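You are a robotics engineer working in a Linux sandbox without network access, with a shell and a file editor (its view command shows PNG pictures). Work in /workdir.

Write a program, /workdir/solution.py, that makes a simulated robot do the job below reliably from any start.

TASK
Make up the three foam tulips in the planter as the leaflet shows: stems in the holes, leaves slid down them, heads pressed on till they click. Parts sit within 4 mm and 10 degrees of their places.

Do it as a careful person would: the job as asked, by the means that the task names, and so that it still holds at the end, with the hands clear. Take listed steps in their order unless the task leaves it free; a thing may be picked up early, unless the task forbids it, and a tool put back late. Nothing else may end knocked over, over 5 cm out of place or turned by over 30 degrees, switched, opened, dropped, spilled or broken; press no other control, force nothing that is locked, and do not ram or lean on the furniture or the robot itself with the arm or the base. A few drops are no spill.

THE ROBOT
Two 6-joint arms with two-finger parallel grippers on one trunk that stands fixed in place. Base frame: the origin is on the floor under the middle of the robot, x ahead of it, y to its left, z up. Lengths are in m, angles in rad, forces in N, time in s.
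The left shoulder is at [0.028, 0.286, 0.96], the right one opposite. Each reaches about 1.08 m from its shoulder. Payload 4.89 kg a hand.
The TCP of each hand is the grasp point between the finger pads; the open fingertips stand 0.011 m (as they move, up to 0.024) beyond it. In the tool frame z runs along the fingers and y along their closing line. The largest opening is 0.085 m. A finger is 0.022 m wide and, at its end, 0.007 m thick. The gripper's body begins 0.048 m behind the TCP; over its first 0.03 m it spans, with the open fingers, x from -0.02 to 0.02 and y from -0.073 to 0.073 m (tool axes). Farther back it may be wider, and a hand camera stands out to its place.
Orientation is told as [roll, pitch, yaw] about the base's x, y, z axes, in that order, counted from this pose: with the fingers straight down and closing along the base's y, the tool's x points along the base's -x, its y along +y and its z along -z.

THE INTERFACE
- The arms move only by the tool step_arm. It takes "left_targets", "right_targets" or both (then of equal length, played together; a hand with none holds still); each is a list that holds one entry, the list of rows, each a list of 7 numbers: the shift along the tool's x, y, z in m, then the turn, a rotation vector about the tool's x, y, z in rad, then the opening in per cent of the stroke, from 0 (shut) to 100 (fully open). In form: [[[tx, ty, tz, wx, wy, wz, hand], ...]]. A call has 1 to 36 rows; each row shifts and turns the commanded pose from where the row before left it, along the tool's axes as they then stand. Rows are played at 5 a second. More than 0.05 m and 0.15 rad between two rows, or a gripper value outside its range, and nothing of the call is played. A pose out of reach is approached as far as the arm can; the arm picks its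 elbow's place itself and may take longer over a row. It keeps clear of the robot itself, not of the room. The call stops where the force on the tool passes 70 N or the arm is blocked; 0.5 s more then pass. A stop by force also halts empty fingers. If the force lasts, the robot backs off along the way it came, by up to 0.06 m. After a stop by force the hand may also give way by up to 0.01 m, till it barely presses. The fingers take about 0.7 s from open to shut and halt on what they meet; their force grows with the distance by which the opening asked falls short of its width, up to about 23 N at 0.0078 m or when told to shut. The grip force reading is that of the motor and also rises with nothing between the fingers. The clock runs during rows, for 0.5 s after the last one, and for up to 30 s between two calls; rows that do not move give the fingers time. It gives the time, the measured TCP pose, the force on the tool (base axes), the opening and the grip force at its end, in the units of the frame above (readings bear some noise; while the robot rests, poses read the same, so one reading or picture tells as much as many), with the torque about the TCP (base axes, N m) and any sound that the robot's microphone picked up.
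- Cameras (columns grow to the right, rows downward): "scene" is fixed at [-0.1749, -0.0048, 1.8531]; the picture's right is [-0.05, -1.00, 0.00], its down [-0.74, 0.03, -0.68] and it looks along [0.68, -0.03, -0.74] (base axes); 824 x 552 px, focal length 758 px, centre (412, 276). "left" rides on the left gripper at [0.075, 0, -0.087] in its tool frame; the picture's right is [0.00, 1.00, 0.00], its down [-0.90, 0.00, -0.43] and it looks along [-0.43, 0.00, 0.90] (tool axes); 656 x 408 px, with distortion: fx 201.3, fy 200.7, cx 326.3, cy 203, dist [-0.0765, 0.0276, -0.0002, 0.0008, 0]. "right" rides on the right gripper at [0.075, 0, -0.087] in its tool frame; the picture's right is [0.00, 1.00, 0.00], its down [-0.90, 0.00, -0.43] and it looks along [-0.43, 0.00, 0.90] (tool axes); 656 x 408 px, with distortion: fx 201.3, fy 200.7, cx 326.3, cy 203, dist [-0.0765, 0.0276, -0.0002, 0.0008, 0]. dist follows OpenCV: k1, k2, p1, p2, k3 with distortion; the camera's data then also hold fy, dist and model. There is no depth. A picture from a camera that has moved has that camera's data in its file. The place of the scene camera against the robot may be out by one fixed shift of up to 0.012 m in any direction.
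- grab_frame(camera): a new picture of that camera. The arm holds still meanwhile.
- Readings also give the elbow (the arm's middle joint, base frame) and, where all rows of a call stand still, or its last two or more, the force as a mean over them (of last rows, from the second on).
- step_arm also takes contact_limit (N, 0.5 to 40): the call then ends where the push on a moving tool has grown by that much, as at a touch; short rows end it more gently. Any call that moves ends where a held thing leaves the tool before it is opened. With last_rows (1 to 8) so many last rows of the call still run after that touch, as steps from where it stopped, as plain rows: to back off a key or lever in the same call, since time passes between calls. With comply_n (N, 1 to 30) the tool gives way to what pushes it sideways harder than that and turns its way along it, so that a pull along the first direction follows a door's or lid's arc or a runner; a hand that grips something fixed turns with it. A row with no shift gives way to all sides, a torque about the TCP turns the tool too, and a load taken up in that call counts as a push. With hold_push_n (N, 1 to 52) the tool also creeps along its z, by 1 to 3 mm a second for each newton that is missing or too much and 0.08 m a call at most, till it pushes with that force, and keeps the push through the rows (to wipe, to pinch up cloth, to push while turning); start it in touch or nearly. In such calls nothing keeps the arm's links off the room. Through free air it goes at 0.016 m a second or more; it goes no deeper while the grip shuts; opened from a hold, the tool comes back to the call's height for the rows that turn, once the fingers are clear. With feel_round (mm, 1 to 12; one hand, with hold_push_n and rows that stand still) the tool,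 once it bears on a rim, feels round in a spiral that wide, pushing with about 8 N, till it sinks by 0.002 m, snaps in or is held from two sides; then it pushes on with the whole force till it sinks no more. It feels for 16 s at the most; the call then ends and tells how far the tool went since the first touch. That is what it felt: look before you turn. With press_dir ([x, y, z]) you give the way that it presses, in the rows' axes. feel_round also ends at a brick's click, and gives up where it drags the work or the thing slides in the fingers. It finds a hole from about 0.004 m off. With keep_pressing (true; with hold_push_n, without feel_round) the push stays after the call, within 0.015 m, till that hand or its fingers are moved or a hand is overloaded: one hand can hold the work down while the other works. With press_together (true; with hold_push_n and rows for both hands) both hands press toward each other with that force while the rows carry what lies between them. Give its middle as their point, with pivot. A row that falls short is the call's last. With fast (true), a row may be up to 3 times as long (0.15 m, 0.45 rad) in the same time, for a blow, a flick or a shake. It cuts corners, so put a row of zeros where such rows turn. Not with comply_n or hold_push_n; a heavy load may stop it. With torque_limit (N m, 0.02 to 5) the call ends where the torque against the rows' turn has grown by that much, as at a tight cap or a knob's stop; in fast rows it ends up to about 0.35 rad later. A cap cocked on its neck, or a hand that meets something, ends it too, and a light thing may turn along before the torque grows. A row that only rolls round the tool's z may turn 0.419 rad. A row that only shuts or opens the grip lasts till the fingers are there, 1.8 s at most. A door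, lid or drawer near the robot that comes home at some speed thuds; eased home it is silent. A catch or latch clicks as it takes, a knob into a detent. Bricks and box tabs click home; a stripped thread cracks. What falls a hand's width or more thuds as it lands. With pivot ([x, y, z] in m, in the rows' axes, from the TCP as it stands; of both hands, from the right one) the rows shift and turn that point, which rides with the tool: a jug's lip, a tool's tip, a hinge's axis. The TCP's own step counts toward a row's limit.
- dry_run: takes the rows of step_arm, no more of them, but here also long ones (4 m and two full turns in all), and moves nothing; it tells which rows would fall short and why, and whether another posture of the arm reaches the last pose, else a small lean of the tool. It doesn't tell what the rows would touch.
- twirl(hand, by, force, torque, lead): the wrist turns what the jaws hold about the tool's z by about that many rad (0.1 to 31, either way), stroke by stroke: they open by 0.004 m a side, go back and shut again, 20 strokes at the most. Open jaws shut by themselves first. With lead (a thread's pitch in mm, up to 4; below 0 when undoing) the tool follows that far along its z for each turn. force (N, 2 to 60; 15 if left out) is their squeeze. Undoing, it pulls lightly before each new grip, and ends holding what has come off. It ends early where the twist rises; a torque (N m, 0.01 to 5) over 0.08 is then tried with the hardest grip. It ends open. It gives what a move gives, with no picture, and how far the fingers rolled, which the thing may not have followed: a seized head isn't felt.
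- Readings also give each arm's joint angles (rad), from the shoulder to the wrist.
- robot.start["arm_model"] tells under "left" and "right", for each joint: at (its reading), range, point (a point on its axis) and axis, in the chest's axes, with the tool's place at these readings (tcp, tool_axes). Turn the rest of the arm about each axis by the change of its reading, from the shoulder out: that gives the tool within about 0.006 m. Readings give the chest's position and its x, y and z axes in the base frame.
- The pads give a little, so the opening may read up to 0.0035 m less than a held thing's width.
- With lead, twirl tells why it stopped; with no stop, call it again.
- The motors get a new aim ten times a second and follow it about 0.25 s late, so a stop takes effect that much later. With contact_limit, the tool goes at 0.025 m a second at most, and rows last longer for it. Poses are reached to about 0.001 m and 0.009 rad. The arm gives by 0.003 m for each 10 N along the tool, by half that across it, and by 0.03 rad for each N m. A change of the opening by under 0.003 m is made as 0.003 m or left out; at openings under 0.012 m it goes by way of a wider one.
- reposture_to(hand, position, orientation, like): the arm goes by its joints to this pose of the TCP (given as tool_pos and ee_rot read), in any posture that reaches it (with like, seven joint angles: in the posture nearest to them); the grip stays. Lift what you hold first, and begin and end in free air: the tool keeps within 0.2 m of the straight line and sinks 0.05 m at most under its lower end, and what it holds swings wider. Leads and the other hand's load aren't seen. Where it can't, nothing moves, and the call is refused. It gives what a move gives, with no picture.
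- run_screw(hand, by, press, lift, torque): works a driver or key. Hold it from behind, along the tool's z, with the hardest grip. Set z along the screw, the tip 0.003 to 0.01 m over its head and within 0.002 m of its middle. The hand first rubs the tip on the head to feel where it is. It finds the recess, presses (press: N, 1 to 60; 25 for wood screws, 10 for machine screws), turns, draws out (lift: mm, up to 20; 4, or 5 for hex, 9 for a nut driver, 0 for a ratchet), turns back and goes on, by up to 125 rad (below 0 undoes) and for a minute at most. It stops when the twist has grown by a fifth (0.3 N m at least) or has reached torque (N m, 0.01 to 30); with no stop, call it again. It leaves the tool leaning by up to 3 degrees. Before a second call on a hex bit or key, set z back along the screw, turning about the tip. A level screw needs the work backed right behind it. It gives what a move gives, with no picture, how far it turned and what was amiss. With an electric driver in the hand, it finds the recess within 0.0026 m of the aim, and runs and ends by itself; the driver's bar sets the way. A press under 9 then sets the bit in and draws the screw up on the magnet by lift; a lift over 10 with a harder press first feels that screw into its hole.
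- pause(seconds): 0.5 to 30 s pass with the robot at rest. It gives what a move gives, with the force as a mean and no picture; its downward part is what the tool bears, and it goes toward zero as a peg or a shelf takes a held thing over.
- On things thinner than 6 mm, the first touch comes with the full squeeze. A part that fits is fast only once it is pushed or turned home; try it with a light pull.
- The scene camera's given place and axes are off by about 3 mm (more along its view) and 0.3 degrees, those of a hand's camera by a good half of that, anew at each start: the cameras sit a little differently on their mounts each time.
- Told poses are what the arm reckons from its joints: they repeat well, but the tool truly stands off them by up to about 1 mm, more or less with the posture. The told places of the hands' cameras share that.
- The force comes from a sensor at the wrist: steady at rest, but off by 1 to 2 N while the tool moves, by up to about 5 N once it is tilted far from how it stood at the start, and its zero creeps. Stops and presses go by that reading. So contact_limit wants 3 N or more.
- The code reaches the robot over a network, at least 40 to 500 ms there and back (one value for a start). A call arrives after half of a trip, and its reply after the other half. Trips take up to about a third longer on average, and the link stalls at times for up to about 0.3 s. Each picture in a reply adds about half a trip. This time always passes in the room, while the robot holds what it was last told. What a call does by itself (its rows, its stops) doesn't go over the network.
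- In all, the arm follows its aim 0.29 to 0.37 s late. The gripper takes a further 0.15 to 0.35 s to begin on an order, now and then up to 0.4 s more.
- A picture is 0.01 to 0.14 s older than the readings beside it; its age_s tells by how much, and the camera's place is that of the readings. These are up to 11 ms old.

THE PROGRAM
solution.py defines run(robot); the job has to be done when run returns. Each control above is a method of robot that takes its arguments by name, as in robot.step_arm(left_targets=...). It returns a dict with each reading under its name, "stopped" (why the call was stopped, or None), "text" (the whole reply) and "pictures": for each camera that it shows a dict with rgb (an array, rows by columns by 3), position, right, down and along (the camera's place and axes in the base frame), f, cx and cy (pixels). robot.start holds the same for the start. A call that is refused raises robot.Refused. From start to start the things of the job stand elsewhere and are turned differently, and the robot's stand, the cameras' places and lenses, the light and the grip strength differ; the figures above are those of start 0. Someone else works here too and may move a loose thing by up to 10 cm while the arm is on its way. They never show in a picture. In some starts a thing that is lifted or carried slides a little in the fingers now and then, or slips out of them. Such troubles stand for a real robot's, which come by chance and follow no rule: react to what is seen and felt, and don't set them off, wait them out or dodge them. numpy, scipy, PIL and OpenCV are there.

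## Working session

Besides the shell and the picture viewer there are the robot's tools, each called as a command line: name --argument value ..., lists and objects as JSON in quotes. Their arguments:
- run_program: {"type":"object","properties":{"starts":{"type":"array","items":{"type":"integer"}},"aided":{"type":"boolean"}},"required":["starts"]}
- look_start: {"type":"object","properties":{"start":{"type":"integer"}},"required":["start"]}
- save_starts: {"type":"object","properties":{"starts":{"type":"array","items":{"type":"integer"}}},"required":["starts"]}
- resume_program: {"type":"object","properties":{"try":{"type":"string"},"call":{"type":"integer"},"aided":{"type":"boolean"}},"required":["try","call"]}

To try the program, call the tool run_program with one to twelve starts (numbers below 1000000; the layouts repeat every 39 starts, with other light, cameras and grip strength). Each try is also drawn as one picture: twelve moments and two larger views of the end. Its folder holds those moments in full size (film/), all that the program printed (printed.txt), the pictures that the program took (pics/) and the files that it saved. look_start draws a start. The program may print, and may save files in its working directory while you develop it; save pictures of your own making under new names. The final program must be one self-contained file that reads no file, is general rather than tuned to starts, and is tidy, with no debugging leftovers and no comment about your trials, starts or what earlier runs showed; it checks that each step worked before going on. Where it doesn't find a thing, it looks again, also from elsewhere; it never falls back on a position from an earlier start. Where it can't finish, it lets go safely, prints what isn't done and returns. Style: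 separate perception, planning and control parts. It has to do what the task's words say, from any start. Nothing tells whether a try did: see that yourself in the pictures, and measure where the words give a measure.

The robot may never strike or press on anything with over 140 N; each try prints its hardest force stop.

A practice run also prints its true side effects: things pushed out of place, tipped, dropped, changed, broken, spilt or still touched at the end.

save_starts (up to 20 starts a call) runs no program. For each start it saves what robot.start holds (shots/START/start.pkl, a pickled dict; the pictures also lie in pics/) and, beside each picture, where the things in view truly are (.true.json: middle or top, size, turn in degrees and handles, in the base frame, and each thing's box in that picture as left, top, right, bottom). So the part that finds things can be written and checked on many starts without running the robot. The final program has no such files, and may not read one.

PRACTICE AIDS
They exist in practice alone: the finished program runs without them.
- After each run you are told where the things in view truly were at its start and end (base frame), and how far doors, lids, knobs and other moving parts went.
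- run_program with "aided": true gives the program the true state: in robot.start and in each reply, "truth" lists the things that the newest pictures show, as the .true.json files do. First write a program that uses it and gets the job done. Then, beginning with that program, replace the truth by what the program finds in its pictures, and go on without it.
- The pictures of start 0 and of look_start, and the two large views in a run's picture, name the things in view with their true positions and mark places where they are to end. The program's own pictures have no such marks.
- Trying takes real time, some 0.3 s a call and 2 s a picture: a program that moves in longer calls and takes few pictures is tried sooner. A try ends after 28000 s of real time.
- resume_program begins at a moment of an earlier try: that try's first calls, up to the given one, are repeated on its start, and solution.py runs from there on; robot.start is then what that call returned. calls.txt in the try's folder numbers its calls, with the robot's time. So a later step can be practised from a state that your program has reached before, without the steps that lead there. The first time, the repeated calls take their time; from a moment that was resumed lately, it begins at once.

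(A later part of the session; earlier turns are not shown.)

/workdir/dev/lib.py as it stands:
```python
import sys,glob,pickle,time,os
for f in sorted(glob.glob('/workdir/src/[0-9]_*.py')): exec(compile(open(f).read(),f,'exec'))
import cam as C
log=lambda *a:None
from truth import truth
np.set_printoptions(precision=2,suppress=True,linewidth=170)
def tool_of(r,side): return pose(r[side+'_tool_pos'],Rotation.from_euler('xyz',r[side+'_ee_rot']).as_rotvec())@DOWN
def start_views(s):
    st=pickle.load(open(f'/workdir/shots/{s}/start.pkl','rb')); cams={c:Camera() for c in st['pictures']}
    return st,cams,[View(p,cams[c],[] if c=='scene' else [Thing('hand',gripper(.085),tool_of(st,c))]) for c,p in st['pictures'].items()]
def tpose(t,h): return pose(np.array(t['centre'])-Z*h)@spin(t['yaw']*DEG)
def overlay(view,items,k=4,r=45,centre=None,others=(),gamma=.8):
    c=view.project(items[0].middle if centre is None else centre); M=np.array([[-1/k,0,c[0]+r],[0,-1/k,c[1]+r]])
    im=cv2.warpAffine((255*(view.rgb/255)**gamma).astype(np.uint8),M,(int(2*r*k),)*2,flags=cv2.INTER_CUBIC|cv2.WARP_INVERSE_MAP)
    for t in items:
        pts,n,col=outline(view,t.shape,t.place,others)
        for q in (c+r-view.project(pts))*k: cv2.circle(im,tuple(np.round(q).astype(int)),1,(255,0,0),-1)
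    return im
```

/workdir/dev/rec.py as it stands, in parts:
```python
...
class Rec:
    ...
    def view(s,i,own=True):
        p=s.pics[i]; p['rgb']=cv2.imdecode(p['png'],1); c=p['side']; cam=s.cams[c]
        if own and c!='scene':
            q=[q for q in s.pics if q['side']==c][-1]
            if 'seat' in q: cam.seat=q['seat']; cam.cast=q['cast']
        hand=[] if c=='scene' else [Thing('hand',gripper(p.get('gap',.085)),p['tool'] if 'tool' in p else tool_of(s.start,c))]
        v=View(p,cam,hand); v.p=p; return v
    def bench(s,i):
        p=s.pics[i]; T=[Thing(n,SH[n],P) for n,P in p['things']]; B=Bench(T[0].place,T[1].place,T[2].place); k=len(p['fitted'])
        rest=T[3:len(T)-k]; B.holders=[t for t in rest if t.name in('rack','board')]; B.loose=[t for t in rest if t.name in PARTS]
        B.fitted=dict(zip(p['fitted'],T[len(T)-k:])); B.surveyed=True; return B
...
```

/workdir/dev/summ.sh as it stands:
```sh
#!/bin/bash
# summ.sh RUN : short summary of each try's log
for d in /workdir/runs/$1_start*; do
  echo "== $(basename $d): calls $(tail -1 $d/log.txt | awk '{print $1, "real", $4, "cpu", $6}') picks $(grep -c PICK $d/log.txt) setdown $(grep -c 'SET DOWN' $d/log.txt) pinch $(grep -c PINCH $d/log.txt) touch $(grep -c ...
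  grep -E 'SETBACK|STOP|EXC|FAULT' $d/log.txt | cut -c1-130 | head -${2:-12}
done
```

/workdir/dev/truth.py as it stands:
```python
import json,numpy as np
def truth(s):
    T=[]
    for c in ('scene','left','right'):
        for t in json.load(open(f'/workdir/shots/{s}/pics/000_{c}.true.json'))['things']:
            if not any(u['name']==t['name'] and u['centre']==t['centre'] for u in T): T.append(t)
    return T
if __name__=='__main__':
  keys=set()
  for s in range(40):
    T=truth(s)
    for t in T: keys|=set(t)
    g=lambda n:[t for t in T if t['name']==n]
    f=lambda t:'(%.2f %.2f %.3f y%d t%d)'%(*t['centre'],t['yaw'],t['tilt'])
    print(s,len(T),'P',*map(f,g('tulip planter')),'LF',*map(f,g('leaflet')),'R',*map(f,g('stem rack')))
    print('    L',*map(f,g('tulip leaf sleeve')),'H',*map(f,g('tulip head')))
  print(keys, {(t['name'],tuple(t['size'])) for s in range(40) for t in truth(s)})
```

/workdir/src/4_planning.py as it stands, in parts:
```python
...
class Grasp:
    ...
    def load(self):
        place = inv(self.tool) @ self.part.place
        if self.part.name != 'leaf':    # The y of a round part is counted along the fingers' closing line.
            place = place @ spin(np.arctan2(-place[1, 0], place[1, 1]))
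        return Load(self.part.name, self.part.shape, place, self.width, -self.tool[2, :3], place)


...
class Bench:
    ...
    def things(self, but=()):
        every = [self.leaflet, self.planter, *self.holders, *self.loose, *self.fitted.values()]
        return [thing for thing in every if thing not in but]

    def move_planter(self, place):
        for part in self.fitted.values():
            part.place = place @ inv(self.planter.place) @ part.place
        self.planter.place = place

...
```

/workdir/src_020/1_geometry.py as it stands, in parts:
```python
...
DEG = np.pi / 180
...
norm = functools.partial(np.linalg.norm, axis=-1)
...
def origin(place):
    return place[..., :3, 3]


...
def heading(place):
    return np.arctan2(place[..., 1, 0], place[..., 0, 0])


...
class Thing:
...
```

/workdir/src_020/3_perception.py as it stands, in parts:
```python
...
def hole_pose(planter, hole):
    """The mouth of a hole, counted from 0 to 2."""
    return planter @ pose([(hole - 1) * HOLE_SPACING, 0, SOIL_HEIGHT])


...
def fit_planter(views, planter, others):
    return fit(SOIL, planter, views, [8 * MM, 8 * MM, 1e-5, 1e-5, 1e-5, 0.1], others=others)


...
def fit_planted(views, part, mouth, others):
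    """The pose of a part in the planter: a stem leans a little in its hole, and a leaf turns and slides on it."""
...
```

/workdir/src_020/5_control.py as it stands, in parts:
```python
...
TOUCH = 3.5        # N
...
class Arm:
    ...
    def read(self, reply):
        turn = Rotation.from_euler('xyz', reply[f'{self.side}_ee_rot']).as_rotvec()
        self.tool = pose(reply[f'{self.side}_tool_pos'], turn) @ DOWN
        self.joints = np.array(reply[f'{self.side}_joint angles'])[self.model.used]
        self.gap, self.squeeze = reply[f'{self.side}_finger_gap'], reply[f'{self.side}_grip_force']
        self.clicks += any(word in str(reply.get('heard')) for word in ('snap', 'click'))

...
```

```bash
cd /workdir && dev/summ.sh 021 4; for s in 80 99 87 107 98; do echo == $s; grep -v '    mv' runs/021_start$s/log.txt | tail -32 | grep -E "measure \('(pink|yellow|white)|END (pink|yellow|white)|TOUCH|planter" | cut -c1-150; done
```

```text
== 021_start102: calls 294 real 667.53 cpu 57.52 picks 10 setdown 1 pinch 0 touch 3 enter 11 thud 0 | The three tulips are made up.
== 021_start107: calls 325 real 737.84 cpu 73.80 picks 11 setdown 1 pinch 0 touch 3 enter 9 thud 0 | The three tulips are made up.
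115 p33 SETBACK a move was stopped in row 4 (right hand): the held thing left the tool
118 p34 SETBACK the leaf part is not in the hand
== 021_start60: calls 317 real 721.29 cpu 80.05 picks 11 setdown 2 pinch 0 touch 3 enter 9 thud 0 | The three tulips are made up.
== 021_start80: calls 283 real 658.94 cpu 52.08 picks 10 setdown 0 pinch 1 touch 3 enter 10 thud 1 | The three tulips are made up.
227 p61 SETBACK the yellow part is no longer where it was
== 021_start82: calls 271 real 566.46 cpu 44.39 picks 9 setdown 0 pinch 1 touch 3 enter 9 thud 0 | The three tulips are made up.
== 021_start83: calls 251 real 576.06 cpu 41.57 picks 9 setdown 0 pinch 0 touch 3 enter 9 thud 0 | The three tulips are made up.
== 021_start84: calls 282 real 702.79 cpu 57.72 picks 10 setdown 1 pinch 0 touch 3 enter 9 thud 0 | The three tulips are made up.
== 021_start86: calls 277 real 647.42 cpu 47.42 picks 9 setdown 0 pinch 2 touch 3 enter 10 thud 0 | The three tulips are made up.
== 021_start87: calls 300 real 719.94 cpu 64.27 picks 10 setdown 1 pinch 0 touch 4 enter 9 thud 0 | The three tulips are made up.
== 021_start98: calls 319 real 820.91 cpu 78.38 picks 11 setdown 2 pinch 0 touch 3 enter 9 thud 1 | The three tulips are made up.
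== 021_start99: calls 322 real 813.93 cpu 80.19 picks 11 setdown 2 pinch 0 touch 3 enter 9 thud 1 | The three tulips are made up.
== 80
266 p75   measure ('yellow', 1) 0.80 [1.0] <yellow e[-3.7 0.7 -0.8] t1.3/1.0> off 3.43 0.01
269 p76   planter 0.68 [0.1 -0.2 -0.0] 0.30
269 p76   measure ('yellow', 1) 0.72 [1.0] <yellow e[-2.3 0.2 -0.7] t0.8/1.0> off 1.96 -0.00
271 p76   TOUCH [-0.0 0.6 1.9] drag [2.4 0.0 0.1]
281 p79   planter 0.83 [0.2 -0.4 -0.0] 0.26
281 p79   measure ('pink', 0) 0.76 [1.0 1.0 1.0] <pink e[-1.9 0.3 0.0] t0.4/1.0> off 1.02 0.00
281 p79   measure ('white', 2) 0.61 [0.9 0.8 1.0] <white e[-1.4 0.1 0.1] t0.7/1.0> off 1.62 0.00
281 p79   measure ('yellow', 1) 0.77 [1.0 1.0 1.0] <yellow e[-1.0 0.3 -0.2] t1.0/2.0> off 2.71 0.00
281 p79 END pink 0 <pink e[-1.5 1.2 0.3] t0.0/1.0> 1.02 0.00 True
281 p79 END white 2 <white e[-0.1 -0.9 0.3] t0.0/1.0> 1.62 0.00 True
281 p79 END yellow 1 <yellow e[1.7 0.2 0.3] t0.0/2.0> 2.71 0.00 True
== 99
294 p81   planter 0.86 [0.9 -1.0 -0.0] -0.31
296 p82   planter 0.75 [1.1 -0.4 -0.0] -0.27
305 p83   measure ('yellow', 1) 0.78 [1.0] <yellow e[1.0 -1.5 -2.1] t1.9/2.0> off 4.89 0.01
308 p84   planter 0.82 [0.9 -1.2 -0.0] -0.36
308 p84   measure ('yellow', 1) 0.77 [1.0] <yellow e[1.0 -2.0 -2.1] t2.1/2.0> off 5.37 0.01
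310 p84   TOUCH [0.4 0.4 3.9] drag [-1.9 6.2 0.1]
320 p87   planter 0.85 [1.1 -0.6 0.0] -0.24
320 p87   measure ('pink', 0) 0.74 [1.0 1.0 1.0] <pink e[2.3 -1.0 -1.2] t0.7/1.0> off 1.59 0.01
320 p87   measure ('white', 2) 0.73 [1.0 1.0 1.0] <white e[0.8 -1.8 -1.0] t0.7/1.0> off 1.59 0.01
320 p87   measure ('yellow', 1) 0.79 [1.0 1.0 0.9] <yellow e[1.4 -1.6 -1.4] t1.1/1.0> off 2.74 0.01
320 p87 END pink 0 <pink e[2.4 0.6 -1.0] t0.0/1.0> 1.59 0.01 True
320 p87 END white 2 <white e[2.4 -1.3 -1.0] t0.0/1.0> 1.59 0.01 True
320 p87 END yellow 1 <yellow e[1.4 1.1 -1.0] t0.0/1.0> 2.74 0.01 True
== 87
284 p76   measure ('pink', 0) 0.80 [1.0 1.0 1.0] <pink e[0.4 -1.0 -0.2] t0.7/1.0> off 1.58 -0.01
284 p76   measure ('white', 2) 0.73 [1.0 1.0 1.0] <white e[-0.7 -1.5 -0.0] t0.8/1.0> off 1.86 -0.00
284 p76   measure ('yellow', 1) 0.82 [1.0 1.0 1.0] <yellow e[-0.4 -1.5 -0.4] t1.2/1.0> off 2.93 0.00
286 p77   planter 0.72 [0.3 0.8 0.0] -0.18
286 p77   measure ('yellow', 1) 0.79 [1.0] <yellow e[0.1 -1.9 -0.4] t0.9/1.0> off 2.40 0.00
288 p77   TOUCH [1.1 -0.4 1.0] drag [2.9 0.2 0.3]
298 p80   planter 0.83 [0.1 0.3 0.0] 0.04
298 p80   measure ('pink', 0) 0.83 [1.0 1.0 1.0] <pink e[0.3 -1.1 -0.4] t0.8/1.0> off 1.74 -0.01
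298 p80   measure ('white', 2) 0.69 [1.0 1.0 1.0] <white e[-0.5 -1.6 -0.0] t0.9/1.0> off 2.04 -0.00
298 p80   measure ('yellow', 1) 0.82 [1.0 1.0 1.0] <yellow e[-0.1 -1.0 -0.6] t1.1/1.0> off 2.76 0.01
298 p80 END pink 0 <pink e[1.6 0.1 -0.1] t0.0/1.0> 1.74 -0.01 True
298 p80 END white 2 <white e[-2.5 -1.6 -0.1] t0.0/1.0> 2.04 -0.00 True
298 p80 END yellow 1 <yellow e[2.5 -1.8 -0.1] t0.0/1.0> 2.76 0.01 True
== 107
296 p82   planter 0.88 [-0.6 -0.5 -0.0] 0.18
298 p83   planter 0.81 [-0.7 -0.8 -0.0] 0.11
304 p84   measure ('yellow', 1) 0.77 [1.0] <yellow e[-0.6 -1.1 -0.7] t2.9/3.0> off 7.29 -0.03
307 p85   planter 0.87 [-0.7 -0.6 -0.0] -0.03
307 p85   measure ('yellow', 1) 0.79 [1.0] <yellow e[-0.3 -1.5 -0.7] t3.0/3.0> off 7.58 -0.04
310 p85   TOUCH [0.4 0.6 1.8] drag [1.9 8.9 0.2]
322 p88   planter 0.82 [-0.5 -1.3 -0.0] 0.18
322 p88   measure ('pink', 0) 0.76 [1.0 1.0 0.9] <pink e[-1.5 -0.7 0.5] t0.3/1.0> off 0.51 -0.00
322 p88   measure ('white', 2) 0.58 [1.0 1.0 1.0] <white e[-1.4 -1.0 0.5] t0.1/1.0> off 0.24 0.01
322 p88   measure ('yellow', 1) 0.86 [1.0 1.0 1.0] <yellow e[-1.7 -1.5 0.1] t0.2/1.0> off 0.70 -0.00
322 p88 END pink 0 <pink e[-1.3 -0.2 0.5] t0.0/1.0> 0.51 -0.00 True
322 p88 END white 2 <white e[-1.2 -0.9 0.5] t0.0/1.0> 0.24 0.01 True
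322 p88 END yellow 1 <yellow e[-1.7 -2.1 0.5] t0.0/1.0> 0.70 -0.00 True
== 98
294 p81   planter 0.86 [0.4 -0.7 -0.0] -0.13
296 p82   planter 0.85 [0.2 -0.1 -0.0] -0.21
302 p83   measure ('yellow', 1) 0.80 [1.0] <yellow e[0.7 -1.6 -0.7] t1.6/2.0> off 4.11 0.01
305 p84   planter 0.81 [-0.1 0.1 0.0] 0.10
305 p84   measure ('yellow', 1) 0.78 [1.0] <yellow e[0.3 -1.7 -0.7] t1.8/2.0> off 4.54 0.01
307 p84   TOUCH [0.3 0.5 2.1] drag [5.4 -0.9 0.1]
317 p87   planter 0.85 [0.4 -0.2 -0.0] -0.01
317 p87   measure ('pink', 0) 0.72 [1.0 1.0 0.9] <pink e[-0.6 -1.3 0.2] t0.7/1.0> off 1.66 -0.01
317 p87   measure ('white', 2) 0.58 [1.0 1.0 1.0] <white e[0.9 -1.5 0.2] t0.7/1.0> off 1.60 0.00
317 p87   measure ('yellow', 1) 0.76 [1.0 1.0 1.0] <yellow e[0.0 -1.6 0.1] t0.1/0.0> off 0.40 -0.00
317 p87 END pink 0 <pink e[-0.4 0.4 0.4] t0.0/1.0> 1.66 -0.01 True
317 p87 END white 2 <white e[1.9 -0.3 0.4] t0.0/1.0> 1.60 0.00 True
317 p87 END yellow 1 <yellow e[-0.2 -1.5 0.4] t0.0/0.0> 0.40 -0.00 True
```

```bash
cd /workdir/dev && cat > t50.py <<'EOF'
from lib import *
import re
rows=[]
for d in sorted(glob.glob('/workdir/runs/0[12][0145]_start*')):
    if not os.path.exists(d+'/rec.pkl') or os.path.basename(d)[:3] not in ('014','015','020','021'): continue
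    r=pickle.load(open(d+'/rec.pkl','rb')); L=open(d+'/log.txt').read()
    p=r['pics'][-1]; T=p['truth'] or []
    pl=[t for q in r['pics'][::-1] for t in (q['truth'] or []) if 'planter' in t['name']]
    m=re.search(r'END yellow 1 <.*?> (\S+)',L)
    if not m or not pl: continue
    pl=np.array(pl[0]['centre']); hs=[t for t in T if 'head' in t['name']]
    if not hs: continue
    h=min(hs,key=lambda t:norm(np.array(t['centre'])[:2]-pl[:2]))
    off=(np.array(h['centre'])-pl)[:2]*1e3
    seq=re.findall(r"measure \('yellow', 1\).*?off (\S+)|(TOUCH)",L[L.rfind('PICK <yellow'):])
    print(os.path.basename(d),'meas',m.group(1),'true %.1f'%norm(off),off,'tilt',h['tilt'],' '.join(a or 'T' for a,b in seq))
print(h)
EOF
python t50.py
```

```text
014_start100 meas 2.25 true 3.0 [-3.  0.] tilt 1 4.46 4.12 T 2.25
014_start78 meas 2.52 true 3.0 [-3.  0.] tilt 1 2.06 2.10 T 2.52
014_start88 meas 2.28 true 3.2 [-3. -1.] tilt 1 3.30 3.26 T 2.28
014_start89 meas 2.60 true 3.6 [-2. -3.] tilt 1 5.47 5.37 T 2.60
014_start90 meas 1.17 true 1.4 [-1. -1.] tilt 1 2.06 2.01 T 1.17
014_start91 meas 2.86 true 2.8 [2. 2.] tilt 1 2.83 3.26 T 2.86
014_start93 meas 0.84 true 1.0 [-1.  0.] tilt 0 1.61 2.25 T 0.84
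014_start94 meas 1.71 true 3.6 [-2.  3.] tilt 1 1.89 1.84 T 1.62 T 1.71
014_start95 meas 1.21 true 3.0 [-3.  0.] tilt 1 2.05 2.61 T 1.21
014_start96 meas 1.10 true 1.0 [-1.  0.] tilt 0 7.29 7.15 T 2.97 3.39 T 3.04 2.74 T 1.10
014_start97 meas 1.67 true 2.2 [1. 2.] tilt 1 2.32 2.90 T 1.67
015_start25 meas 1.98 true 2.2 [-2.  1.] tilt 1 6.31 5.07 T 1.65 1.98
015_start26 meas 0.65 true 1.4 [-1.  1.] tilt 1 6.52 6.26 T 0.65
015_start27 meas 2.27 true 2.8 [-2. -2.] tilt 1 3.03 2.92 T 2.27
015_start28 meas 2.56 true 3.6 [-2. -3.] tilt 1 0.45 1.12 T 2.56
015_start31 meas 2.59 true 2.8 [ 2. -2.] tilt 1 0.50 0.81 T 2.59
015_start32 meas 0.86 true 1.0 [-1.  0.] tilt 0 3.32 3.41 T 0.86
015_start33 meas 2.60 true 2.0 [0. 2.] tilt 1 3.01 3.95 T 3.06 3.13 T 3.50 3.42 T 3.63 4.04 T 2.60
015_start34 meas 1.17 true 1.4 [ 1. -1.] tilt 0 4.45 4.50 T 1.17
015_start35 meas 1.42 true 1.4 [1. 1.] tilt 0 3.16 3.32 T 2.92 3.17 T 3.11 3.19 T 1.42
015_start36 meas 1.53 true 2.2 [-2.  1.] tilt 1 2.43 1.93 T 1.53
020_start101 meas 1.98 true 2.8 [-2.  2.] tilt 1 3.81 3.94 T 1.98
020_start25 meas 1.44 true 1.4 [1. 1.] tilt 0 3.69 3.89 T 1.44
020_start26 meas 1.73 true 1.4 [-1. -1.] tilt 1 1.42 1.72 T 1.73
020_start30 meas 2.03 true 2.2 [ 1. -2.] tilt 1 2.81 2.82 T 2.03
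020_start33 meas 2.79 true 3.2 [-3.  1.] tilt 1 2.44 2.87 T 2.79
020_start37 meas 2.47 true 1.4 [ 1. -1.] tilt 1 2.77 3.84 T 2.47
020_start38 meas 1.12 true 2.0 [0. 2.] tilt 1 4.31 4.46 T 1.12
020_start40 meas 1.55 true 1.4 [ 1. -1.] tilt 0 4.05 3.89 T 1.55
020_start42 meas 2.48 true 2.2 [-2.  1.] tilt 1 5.51 6.17 T 2.48
020_start46 meas 0.71 true 1.0 [ 0. -1.] tilt 0 3.66 3.51 T 3.67 3.50 T 0.71
020_start53 meas 1.90 true 3.0 [-3.  0.] tilt 1 2.41 2.89 T 1.90
021_start102 meas 1.01 true 1.0 [ 0. -1.] tilt 0 4.73 4.39 T 1.01
021_start107 meas 0.70 true 3.2 [-1.  3.] tilt 1 7.29 7.58 T 0.70
021_start60 meas 0.85 true 1.4 [ 1. -1.] tilt 0 2.18 2.02 T 0.85
021_start80 meas 2.71 true 4.1 [-4.  1.] tilt 2 3.43 1.96 T 2.71
021_start82 meas 0.74 true 1.4 [-1.  1.] tilt 0 4.40 4.32 T 0.74
021_start83 meas 1.12 true 1.4 [-1.  1.] tilt 1 2.86 2.29 T 1.12
021_start84 meas 0.82 true 2.2 [-2.  1.] tilt 1 4.35 4.40 T 0.82
021_start86 meas 1.43 true 1.4 [-1. -1.] tilt 0 4.87 5.19 T 1.43
021_start87 meas 2.76 true 3.0 [-3.  0.] tilt 1 2.69 2.71 T 2.93 2.40 T 2.76
021_start98 meas 0.40 true 0.0 [0. 0.] tilt 0 4.11 4.54 T 0.40
021_start99 meas 2.74 true 3.2 [-1. -3.] tilt 1 4.89 5.37 T 2.74
{'name': 'tulip head', 'centre': [0.62, 0.486, 0.904], 'size': [0.035, 0.035, 0.06], 'yaw': 75.0, 'tilt': 1, 'foot_top_z': [0.874, 0.934]}
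```

```bash
cd /workdir && sed -n '/^def fit_planter/,/^def hole_marks/p;/^def fit_planted/,/^def presence/p;/^def fit(/,/^def laid_flat/p;/^def calibrate/,/^def [a-z_]*(/p' src/3_perception.py; grep -n "^def \|^class " src/3_perception.py
```

```text
def fit(shape, place, views, freedom, frame=None, others=(), reach=6):
    """Moves a pose till the shape's outline lies on the pictures' edges.

    `freedom` holds how far it may plausibly shift along and turn about the axes of `frame`, and `reach`
    how many pixels it may be out. Returns the pose and the share of its outline that was found.
    """
    frame = pose(origin(place)) if frame is None else frame
    freedom, change = np.asarray(freedom, float), np.zeros(6)
    for slack in (reach, reach * 0.7, max(reach / 3, 3), 3, 2, 2):
        now = frame @ pose(change[:3], change[3:]) @ inv(frame) @ place
        matrix, vector = np.eye(6), -change / freedom
        found, total = 0, 0
        for view in views:
            points, normals, colours = outline(view, shape, now, others)
            if len(points) < 6:
                continue
            pixels = view.project(points)
            miss, sure = find_edges(view, pixels, normals, colours, int(np.ceil(slack)))
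            moves = [np.broadcast_to(a, points.shape) for a in frame[:3, :3].T]
            moves += [np.cross(a, points - origin(frame)) for a in frame[:3, :3].T]
            slopes = np.column_stack([((view.project(points + 1e-5 * move) - pixels) * normals).sum(1) * 1e5
                                      for move in moves]) * freedom
            blur = np.hypot(0.5, 0.4 * MM * view.focal[0] / norm(points - origin(view.place)))
            weight = sure ** 2 / (1 + (miss / (blur * slack / 2)) ** 2) / blur ** 2 * min(0.6, 40 / len(points))
            # An outline that is too wide or too narrow all round says nothing of the pose.
            evenly = weight / (weight.sum() + 4)
            matrix += (slopes.T * weight) @ (slopes - evenly @ slopes)
            vector += (slopes.T * weight) @ (miss - evenly @ miss)
            found += (ramp(sure, 0.1, 0.35) * ramp(np.abs(miss) / blur, 2.5, 1.5)).sum()
            total += len(points)
        change += np.linalg.solve(matrix, vector) * freedom
    return frame @ pose(change[:3], change[3:]) @ inv(frame) @ place, found / (total + 8)


# --- The planter ---------------------------------------------------------------------------------

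def hole_pose(planter, hole):
    """The mouth of a hole, counted from 0 to 2."""
    return planter @ pose([(hole - 1) * HOLE_SPACING, 0, SOIL_HEIGHT])


def find_hole(view, mouth, others):
    """The middle of the dark spot of an empty hole near the pose `mouth`, or None."""
    grid = Grid(mouth @ rise(-2 * MM), 12 * MM, 0.3 * MM)
    pixels = view.project(grid.points)
    if sample(view.clear, pixels).min() < 0.5 or view.hides(origin(mouth @ rise(4 * MM))[None], others)[0]:
        return None
    green = sample(view.rgb[..., 1], pixels)
    dark = 1 - green / max(np.median(green), 1)
    smooth = cv2.GaussianBlur(dark, (0, 0), 5)
    _, depth, _, cell = cv2.minMaxLoc(smooth)
    spot = grid.points[cell[::-1]]
    for _ in range(3):
        weight = ramp(dark, 0.4 * depth, 0.8 * depth) * (norm(grid.points - spot) < 5.5 * MM)
        spot = np.tensordot(weight, grid.points, 2) / weight.sum() if weight.any() else spot
    radius = np.sqrt(weight.sum() / np.pi) * grid.cell
    return spot if depth > 0.3 and 2 * MM < radius < 5 * MM and norm(spot - origin(mouth)) < 9 * MM else None


def fit_planter(views, planter, others):
def fit_planter(views, planter, others):
    return fit(SOIL, planter, views, [8 * MM, 8 * MM, 1e-5, 1e-5, 1e-5, 0.1], others=others)
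    return fit(SOIL, planter, views, [8 * MM, 8 * MM, 1e-5, 1e-5, 1e-5, 0.1], others=others)




def calibrate(views, planter, marks):
def calibrate(views, planter, marks):
def calibrate(views, planter, marks):
    """Finds how a hand's camera sits from marks on the planter, and returns the planter's pose.
    """Finds how a hand's camera sits from marks on the planter, and returns the planter's pose.
    """Finds how a hand's camera sits from marks on the planter, and returns the planter's pose.



    `marks` holds (view, point in the planter's frame, pixel where it shows).
    `marks` holds (view, point in the planter's frame, pixel where it shows).
    `marks` holds (view, point in the planter's frame, pixel where it shows).
    """
    """
    """
    camera = views[0].camera
    camera = views[0].camera
    camera = views[0].camera
    spread = np.array([2 * MM] * 3 + [0.2 * DEG] * 3 + [20 * MM, 20 * MM, 0.5 * MM, 0.1])
    spread = np.array([2 * MM] * 3 + [0.2 * DEG] * 3 + [20 * MM, 20 * MM, 0.5 * MM, 0.1])
    spread = np.array([2 * MM] * 3 + [0.2 * DEG] * 3 + [20 * MM, 20 * MM, 0.5 * MM, 0.1])



    def unpack(values):
    def unpack(values):
    def unpack(values):
        values = values * spread
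        values = values * spread
        values = values * spread
        camera.seat = pose(values[:3], values[3:6])
        camera.seat = pose(values[:3], values[3:6])
        camera.seat = pose(values[:3], values[3:6])
        return planter @ pose(values[6:9], values[9] * Z)
        return planter @ pose(values[6:9], values[9] * Z)
        return planter @ pose(values[6:9], values[9] * Z)



    def misfit(values):
    def misfit(values):
    def misfit(values):
        place = unpack(values)
        place = unpack(values)
        place = unpack(values)
        return np.concatenate([(view.project(apply(place, point[None])[0]) - pixel) / 0.3
        return np.concatenate([(view.project(apply(place, point[None])[0]) - pixel) / 0.3
        return np.concatenate([(view.project(apply(place, point[None])[0]) - pixel) / 0.3
                               for view, point, pixel in marks] + [values])
                               for view, point, pixel in marks] + [values])
                               for view, point, pixel in marks] + [values])



    return unpack(least_squares(misfit, np.zeros(10), loss='soft_l1').x)
    return unpack(least_squares(misfit, np.zeros(10), loss='soft_l1').x)
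    return unpack(least_squares(misfit, np.zeros(10), loss='soft_l1').x)






def hole_marks(views, planter, others):
def hole_marks(views, planter, others):
def hole_marks(views, planter, others):
    """Where each hole shows: by its dark spot, or by the soil's outline once a stem stands in the planter."""
    marks = []
    for view in views:
        here, quality = fit_planter([view], planter, others)
        for hole in range(3):
            if any(other.name == 'stem' for other in others):
                spot = origin(hole_pose(here @ rise(-2 * MM), hole)) if quality > 0.6 else None
            else:
                spot = find_hole(view, hole_pose(here, hole), others)
            if spot is not None:
                marks.append((view, origin(hole_pose(rise(-2 * MM), hole)), view.project(spot)))
    return marks


def print_on_side(views, planter, others):
    """How much red print shows on the planter's front side, or None if no view shows that side well."""
    along, up = np.meshgrid(np.arange(-0.065, 0.065, 0.001), np.arange(0.012, 0.048, 0.001))
    side = apply(planter, np.stack([along, np.full_like(along, -0.0375), up], -1))
    best, amount = 500, None
    for view in views:
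        pixels = view.project(side)
        seen = sample(view.clear * (1 - view.cover(others)), pixels) > 0.99
        corners = pixels[[0, 0, -1, -1], [0, -1, -1, 0]].astype(np.float32)
        area = cv2.contourArea(corners) * seen.mean()
        if (origin(view.place) - side[0, 0]) @ planter[:3, 1] < 0 and seen.mean() > 0.4 and area > best:
            red = sample(view.chroma[..., 0], pixels)
            best, amount = area, np.percentile((red - cv2.blur(red, (21, 1)))[seen], 92)
    return amount


# --- Loose parts ---------------------------------------------------------------------------------

@functools.cache
def probes(shape):
    """Points spread through a part's body, by colour."""
    rng = np.random.default_rng(0)
    found = {}
    for colour in dict.fromkeys(shape.colours):
        hulls = [hull for hull, own in zip(shape.hulls, shape.colours) if own == colour]
        areas = np.array([hull.area for hull in hulls])
        points = []
        for hull in rng.choice(hulls, 400, p=areas / areas.sum()):
            corners = hull.points[rng.choice(len(hull.points), 3, replace=False)]
            points.append(0.85 * rng.dirichlet([0.5] * 3) @ corners + 0.15 * hull.points.mean(0))
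        points, chosen = np.array(points), [0]
        while len(chosen) < 6 + 30 * areas.sum() / sum(hull.area for hull in shape.hulls):
            chosen.append(np.argmax(norm(points[:, None] - points[chosen]).min(1)))
        found[colour] = points[chosen]
    return found


class Search:
    """Looks for one kind of part in a set of views, leaving aside what the `known` things explain."""

    def __init__(self, name, views, known, table):
        self.name, self.shape, self.views, self.table = name, PARTS[name], views, table
        self.rng = np.random.default_rng(0)
        self.probes = probes(self.shape)
        self.main = max(self.probes, key=lambda colour: len(self.probes[colour]))
        self.leave_aside(known)

    def leave_aside(self, known):
        self.maps = [self._evidence(view, known) for view in self.views]

    def _evidence(self, view, known):
        """For each colour a map: above 0 where the part may show, below 0 where it cannot, else 0."""
        soil = view.cover([Thing('soil', SOIL, thing.place) for thing in known if thing.shape is PLANTER])
        soil = cv2.erode(soil, np.ones((7, 7)))

        def beside(things):
            return (1 - view.cover(things) * (1 - soil)) * (1 - view.cover([t for t in things if t.name in PARTS]))

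        telling = view.clear * beside([thing for thing in known if {'cream', self.main} & set(thing.shape.colours)])
        if self.main != 'green':
            telling *= cv2.erode(view.cover([self.table]), np.ones((7, 7)))
        bare, maps = beside(known), {}
        for colour in self.probes:
            # A small piece may be hidden by the main one, whose colour is thus no evidence against it.
            fits = 2 * np.maximum(cv2.dilate(view.colour(colour), CROSS), 0.5 * view.colour(self.main)) - 1
            maps[colour] = fits * telling * np.where(fits > 0, 1, bare)
        return maps

    def votes(self, places):
        """The evidence at each probe in each view, as an array of poses by views by probes."""
        return np.concatenate([np.stack([sample(maps[colour], view.project(apply(places, points)))
                                         for view, maps in zip(self.views, self.maps)], 1)
                               for colour, points in self.probes.items()], 2)

    def score(self, places):
        return self.votes(places).mean(2).sum(1)

    def support(self, place):
        """The share of the evidence that speaks for a pose."""
        votes = self.votes(place[None])
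        return votes.clip(0).sum() / (np.abs(votes).sum() + 5)

    def guesses(self, turns, heights):
        """Poses with these turns and heights of the lowest point, each put under a pixel of the part's colour."""
        points = self.probes[self.main]
        seeds = [(origin(view.place), view.rays(np.argwhere(maps[self.main] > 0.4)[:, ::-1]))
                 for view, maps in zip(self.views, self.maps)]
        eyes = np.concatenate([np.tile(eye, (len(rays), 1)) for eye, rays in seeds])
        rays = np.concatenate([rays for _, rays in seeds])
        eyes, rays = eyes[rays[:, 2] < -0.2], rays[rays[:, 2] < -0.2]
        if not len(rays):
            return turns[:0]
        pick = self.rng.choice(len(rays), len(turns))
        probe = np.einsum('nij,nj->ni', turns[:, :3, :3], self.rng.choice(points, len(turns)))
        foot = heights - (turns[:, 2, :3] @ np.vstack(self.shape.corners).T).min(1)
        hit = eyes[pick] + rays[pick] * ((foot + probe[:, 2] - eyes[pick, 2]) / rays[pick, 2])[:, None]
        return pose(hit - probe) @ turns

    def improve(self, places, freedom):
        """Shakes each pose about its middle, ever more gently, keeping what scores better."""
        middle = pose(self.shape.middle)
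        for scale in (1, 1, 0.7, 0.5, 0.35, 0.25):
            change = self.rng.normal(size=(len(places), 40, 6)) * freedom * scale
            change[:, 0] = 0
            centres = pose(origin(places @ middle))[:, None]
            tries = centres @ pose(change[..., :3], change[..., 3:]) @ inv(centres) @ places[:, None]
            scores = self.score(tries.reshape(-1, 4, 4)).reshape(len(places), -1)
            places = tries[np.arange(len(places)), scores.argmax(1)]
        return places, scores.max(1)

    def candidates(self, allowed):
        """The best poses, standing or lying, whose middles pass the test `allowed`."""
        count, rng, found = 15000, self.rng, []
        yaws, propped = spin(rng.uniform(0, 2 * np.pi, count)), rng.choice([0, 1, 1, 2], count)
        leans = lean(LYING_TILT[self.name] + propped * rng.normal(0, 12 * DEG, count))
        rolls = spin(np.pi / 2 + propped * rng.normal(0, 30 * DEG, count))
        floors = TABLE_TOP + rng.choice([0] * 5 + [RACK_HEIGHT - 5 * MM, SOIL_HEIGHT - 3 * MM], count)
        for turns, lifts, freedom in ((yaws, rng.uniform(0, 12 * MM, count), [3 * MM] * 3 + [0, 0, 0.3]),
                                      (yaws @ leans @ rolls, propped * rng.exponential(6 * MM, count),
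                                       [3 * MM] * 3 + [0.15] * 3)):
            places = self.guesses(turns, floors + lifts)
            places = places[allowed(origin(places @ pose(self.shape.middle)))]
            if len(places):
                places = places[np.argsort(-self.score(places))]
                places, scores = self.improve(self._spread(places[:600], 12 * MM, 30), np.array(freedom))
                found += list(self._spread(places[np.argsort(-scores)], 25 * MM, 4))
        return found

    def _spread(self, places, apart, most):
        feet, kept = origin(places), []
        for i, foot in enumerate(feet):
            if len(kept) < most and all(norm(foot - feet[k]) > apart for k in kept):
                kept.append(i)
        return places[kept]


def laid_flat(part):
def fit_planted(views, part, mouth, others):
    """The pose of a part in the planter: a stem leans a little in its hole, and a leaf turns and slides on it."""
    if part.name != 'leaf':
        freedom = [0.5 * MM, 0.5 * MM, 0.4 * MM, 2 * DEG, 2 * DEG, 1e-5]
        return fit(part.shape, part.place, views, freedom, mouth @ rise(-18 * MM), others, reach=8)
    freedom, best = [0.7 * MM, 0.7 * MM, 2 * MM, 1 * DEG, 1 * DEG, 10 * DEG], (None, -1)
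    for turn in np.array([0, -12, 12, -25, 25, -40, 40, -55, 55, -72, 72, 90]) * DEG:
        if best[1] < 0.78:
            best = max(best, fit(part.shape, part.place @ spin(turn), views, freedom, mouth, others, reach=8),
                       key=lambda entry: entry[1])
    return best


5:def band(value, low, high, soft):
27:class Camera:
35:class View:
116:def told_pose(picture):
122:def sample(image, pixels):
129:class Grid:
161:def find_planter(views, near, reach, ignore=()):
170:def learn_cast(views, middle, reach):
185:def find_table(views, planter):
194:def find_leaflet(views, table):
207:def find_holders(views, table, ignore):
222:def outline(view, shape, place, others):
249:def find_edges(view, pixels, normals, colours, reach):
272:def fit(shape, place, views, freedom, frame=None, others=(), reach=6):
308:def hole_pose(planter, hole):
313:def find_hole(view, mouth, others):
331:def fit_planter(views, planter, others):
335:def calibrate(views, planter, marks):
356:def hole_marks(views, planter, others):
371:def print_on_side(views, planter, others):
390:def probes(shape):
408:class Search:
507:def laid_flat(part):
515:def settle(name, place, views, others):
530:def fit_loose(view, part, others):
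539:def is_possible(part, others):
549:def find_parts(name, views, known, table, allowed, most):
568:def presence(view, thing, others):
585:def fit_held(view, part, gap, downs):
607:def fit_planted(views, part, mouth, others):
```

```bash
cd /workdir/dev && cat > t51.py <<'EOF'
from rec import *
out=[]
for d in sorted(glob.glob('/workdir/runs/0[12][0145]_start*')):
    n=os.path.basename(d)
    if n[:3] not in ('014','015','020','021'): continue
    L=open(d+'/log.txt').read()
    if 'END yellow 1' not in L: continue
    R=Rec(n); N=len(R.pics); V=[R.view(i) for i in range(N-3,N)]; B=R.bench(N-1)
    T=[t for i in range(N-3,N) for t in R.pics[i]['truth']]; pl=[t for t in T if 'planter' in t['name']]
    if not pl or ('yellow',1) not in B.fitted: continue
    pl=np.array(pl[0]['centre']); h=min([t for t in T if 'head' in t['name']],key=lambda t:norm(np.array(t['centre'])[:2]-pl[:2])); h=np.array(h['centre'])
    true=(h-pl)[:2]*1e3; step=('yellow',1); head=B.fitted[step]; row=[]
    for mode in range(3):
        B=R.bench(N-1); head=B.fitted[step]
        if mode==1: B.move_planter(fit_planter(V,B.planter.place,B.fitted.values())[0])
        if mode<2:
            p,q=fit_planted(V,head,hole_pose(B.planter.place,1),B.things([head]))
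            row.append((Thing('',head.shape,p).middle-origin(B.planter.place))[:2]*1e3-true)
        else:
            e=[]
            for v in V:
                B=R.bench(N-1); head=B.fitted[step]; B.move_planter(fit_planter([v],B.planter.place,B.fitted.values())[0])
                p,q=fit_planted([v],head,hole_pose(B.planter.place,1),B.things([head])); e.append((Thing('',head.shape,p).middle-origin(B.planter.place))[:2]*1e3-true)
            row.append(np.mean(e,0))
    B=R.bench(N-1); cam=np.mean([origin(v.place)-pl for v in V],0)
    print(n,true,*row,'cam',cam*1e3,'toolx',[round(heading(v.p['tool'])/DEG) for v in V]); out.append(row)
out=np.array(out); print(out.mean(0),out.std(0),np.sqrt((out**2).sum(2).mean(0)),norm(out).max(0))
EOF
python t51.py
```

```text
014_start100 [-3.  0.] [ 0.95 -0.65] [ 1.15 -0.39] [ 1.04 -0.36] cam [-15.29 -25.15 341.93] toolx [-120, 150, -30]
014_start78 [-3.  0.] [0.57 0.42] [ 0.86 -0.22] [ 0.99 -0.17] cam [-18.78 -22.18 343.82] toolx [-135, 135, -45]
014_start88 [-3. -1.] [ 1.31 -0.43] [ 1.1  -0.01] [ 1.79 -0.13] cam [-16.86  34.88 328.46] toolx [75, 120, 165]
014_start89 [-2. -3.] [0.8 0.7] [0.9  0.77] [0.98 0.63] cam [  6.33  41.34 334.53] toolx [45, 45, 120]
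014_start90 [-1. -1.] [0.38 0.1 ] [ 0.9  -0.14] [ 0.78 -0.08] cam [  1.13  -0.78 331.06] toolx [150, -75, 105]
014_start91 [2. 2.] [ 0.38 -0.44] [ 0.56 -0.42] [ 0.71 -0.46] cam [-17.26 -18.67 344.01] toolx [-135, 135, -45]
014_start93 [-1.  0.] [ 0.58 -0.52] [ 0.32 -0.53] [ 0.44 -0.66] cam [-12.   -24.22 345.37] toolx [-120, 150, -30]
014_start94 [-2.  3.] [ 1.83 -1.49] [ 1.64 -0.64] [ 1.47 -0.73] cam [ 11.85  39.94 331.12] toolx [30, 30, 120]
014_start95 [-3.  0.] [2.05 0.23] [1.84 0.26] [1.94 0.23] cam [ 16.91  18.02 342.37] toolx [45, -45, 135]
014_start96 [-1.  0.] [ 0.67 -0.03] [ 0.31 -0.11] [ 0.05 -0.45] cam [-18.73 -30.07 328.33] toolx [-75, -165, -121]
014_start97 [1. 2.] [-0.75 -0.34] [-1.02 -0.19] [-1.05 -0.15] cam [-46.38   3.27 362.75] toolx [89, -90, -180]
015_start25 [-2.  1.] [ 0.22 -0.53] [ 0.62 -0.42] [ 0.73 -0.37] cam [-19.56  23.86 342.99] toolx [135, 45, -135]
015_start26 [-1.  1.] [ 1.14 -1.16] [ 0.63 -1.  ] [ 0.71 -1.13] cam [ 14.65  15.15 344.01] toolx [45, -60, 136]
015_start27 [-2. -2.] [0.64 0.25] [0.99 0.06] [0.99 0.13] cam [-14.73  26.   342.39] toolx [120, 30, -150]
015_start28 [-2. -3.] [0.85 0.76] [1.03 0.28] [0.92 0.57] cam [-16.46  38.23 333.5 ] toolx [75, 75, 150]
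015_start31 [ 2. -2.] [0.03 0.52] [0.42 0.08] [0.52 0.39] cam [-18.2   21.76 340.59] toolx [135, 45, -135]
015_start32 [-1.  0.] [ 0.32 -0.4 ] [ 0.55 -0.58] [ 0.48 -0.56] cam [-11.74  31.52 341.36] toolx [105, 30, -165]
015_start33 [0. 2.] [ 0.36 -0.76] [ 0.32 -0.8 ] [ 0.56 -0.77] cam [-21.68 -18.39 338.64] toolx [-135, 135, -45]
015_start34 [ 1. -1.] [-0.13  0.61] [-0.02  0.34] [0.01 0.23] cam [ 18.19  18.92 340.2 ] toolx [45, -45, 135]
015_start35 [1. 1.] [ 0.18 -0.42] [-0.04 -0.42] [-0.04 -0.37] cam [-28.66 -25.6  341.53] toolx [-135, 135, -60]
015_start36 [-2.  1.] [ 0.91 -0.22] [ 0.48 -0.33] [ 0.7  -0.32] cam [ 18.18  17.31 340.82] toolx [45, -45, 135]
020_start101 [-2.  2.] [ 0.67 -0.8 ] [ 0.84 -1.04] [ 0.96 -0.9 ] cam [ -1.31  42.12 361.52] toolx [0, -180, 90]
020_start25 [1. 1.] [ 0.38 -0.96] [ 0.75 -1.2 ] [ 0.49 -1.08] cam [-20.32  22.86 343.45] toolx [135, 45, -135]
020_start26 [-1. -1.] [ 0.64 -0.66] [ 0.57 -0.86] [ 0.62 -0.97] cam [ 15.05  14.5  344.  ] toolx [45, -60, 135]
020_start30 [ 1. -2.] [-0.16  0.25] [0.4 0.3] [0.14 0.36] cam [-35.13   7.91 330.81] toolx [120, 105, -150]
020_start33 [-3.  1.] [ 0.26 -0.99] [ 0.37 -0.9 ] [ 0.33 -0.91] cam [-21.59 -18.7  338.83] toolx [-135, 135, -45]
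020_start37 [ 1. -1.] [ 1.14 -0.13] [ 0.67 -0.55] [ 0.76 -0.53] cam [-23.58  27.43 340.84] toolx [135, 45, -150]
020_start38 [0. 2.] [ 0.55 -1.12] [-0.01 -0.79] [ 0.07 -0.58] cam [ 22.2   14.73 343.61] toolx [30, -90, 90]
020_start40 [ 1. -1.] [-0.26 -0.15] [ 0.27 -0.48] [ 0.2  -0.15] cam [-25.73  25.16 342.17] toolx [135, 45, -150]
020_start42 [-2.  1.] [0.29 0.65] [0.48 0.29] [0.5 0. ] cam [-18.33 -18.54 341.57] toolx [-135, 135, -45]
020_start46 [ 0. -1.] [-0.14  0.53] [0.23 0.55] [0.21 0.49] cam [-21.23 -21.94 347.37] toolx [-135, 135, -45]
020_start53 [-3.  0.] [1.23 0.09] [ 1.37 -0.38] [ 1.37 -0.54] cam [-22.03 -21.8  344.79] toolx [-135, 135, -45]
021_start102 [ 0. -1.] [0.33 0.11] [-0.01 -0.04] [0.28 0.11] cam [-20.63 -17.55 338.99] toolx [-135, 135, -45]
021_start107 [-1.  3.] [ 1.06 -2.43] [ 0.49 -1.26] [ 0.5  -1.39] cam [ 14.76 -19.09 342.81] toolx [-45, -135, 45]
021_start60 [ 1. -1.] [-0.4   0.68] [-0.38  0.77] [-0.29  0.74] cam [-29.09 -29.76 332.82] toolx [-90, 180, -135]
021_start80 [-4.  1.] [ 1.35 -0.92] [ 1.67 -1.26] [ 2.91 -0.82] cam [-35.07  18.64 326.38] toolx [105, 90, -165]
021_start82 [-1.  1.] [ 0.54 -1.07] [ 0.61 -0.81] [ 0.67 -0.89] cam [-22.92 -17.23 341.4 ] toolx [-135, 135, -45]
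021_start83 [-1.  1.] [ 1.18 -0.02] [1.16 0.09] [ 1.17 -0.1 ] cam [-21.99 -17.98 341.39] toolx [-135, 135, -45]
021_start84 [-2.  1.] [ 1.35 -0.55] [ 1.15 -0.79] [ 1.06 -0.91] cam [-18.81  31.88 342.52] toolx [120, 45, -150]
021_start86 [-1. -1.] [ 0.82 -0.26] [ 0.96 -0.25] [ 1.03 -0.33] cam [-25.45  -7.03 342.49] toolx [-165, 105, -75]
021_start87 [-3.  0.] [0.4  0.72] [0.21 0.48] [0.28 0.32] cam [-14.35 -27.28 343.7 ] toolx [-120, 150, -30]
021_start98 [0. 0.] [ 0.24 -0.11] [ 0.65 -0.22] [-0.05 -0.2 ] cam [-27.75  26.49 333.54] toolx [90, 75, 180]
021_start99 [-1. -3.] [1.05 0.3 ] [0.   0.77] [-0.09  0.77] cam [-24.97 -30.88 327.54] toolx [-90, 180, -135]
[[ 0.6  -0.25]
 [ 0.6  -0.28]
 [ 0.65 -0.28]] [[0.57 0.68]
 [0.54 0.55]
 [0.65 0.54]] [1.1  1.02 1.1 ] [2.65 2.09 3.02]
```

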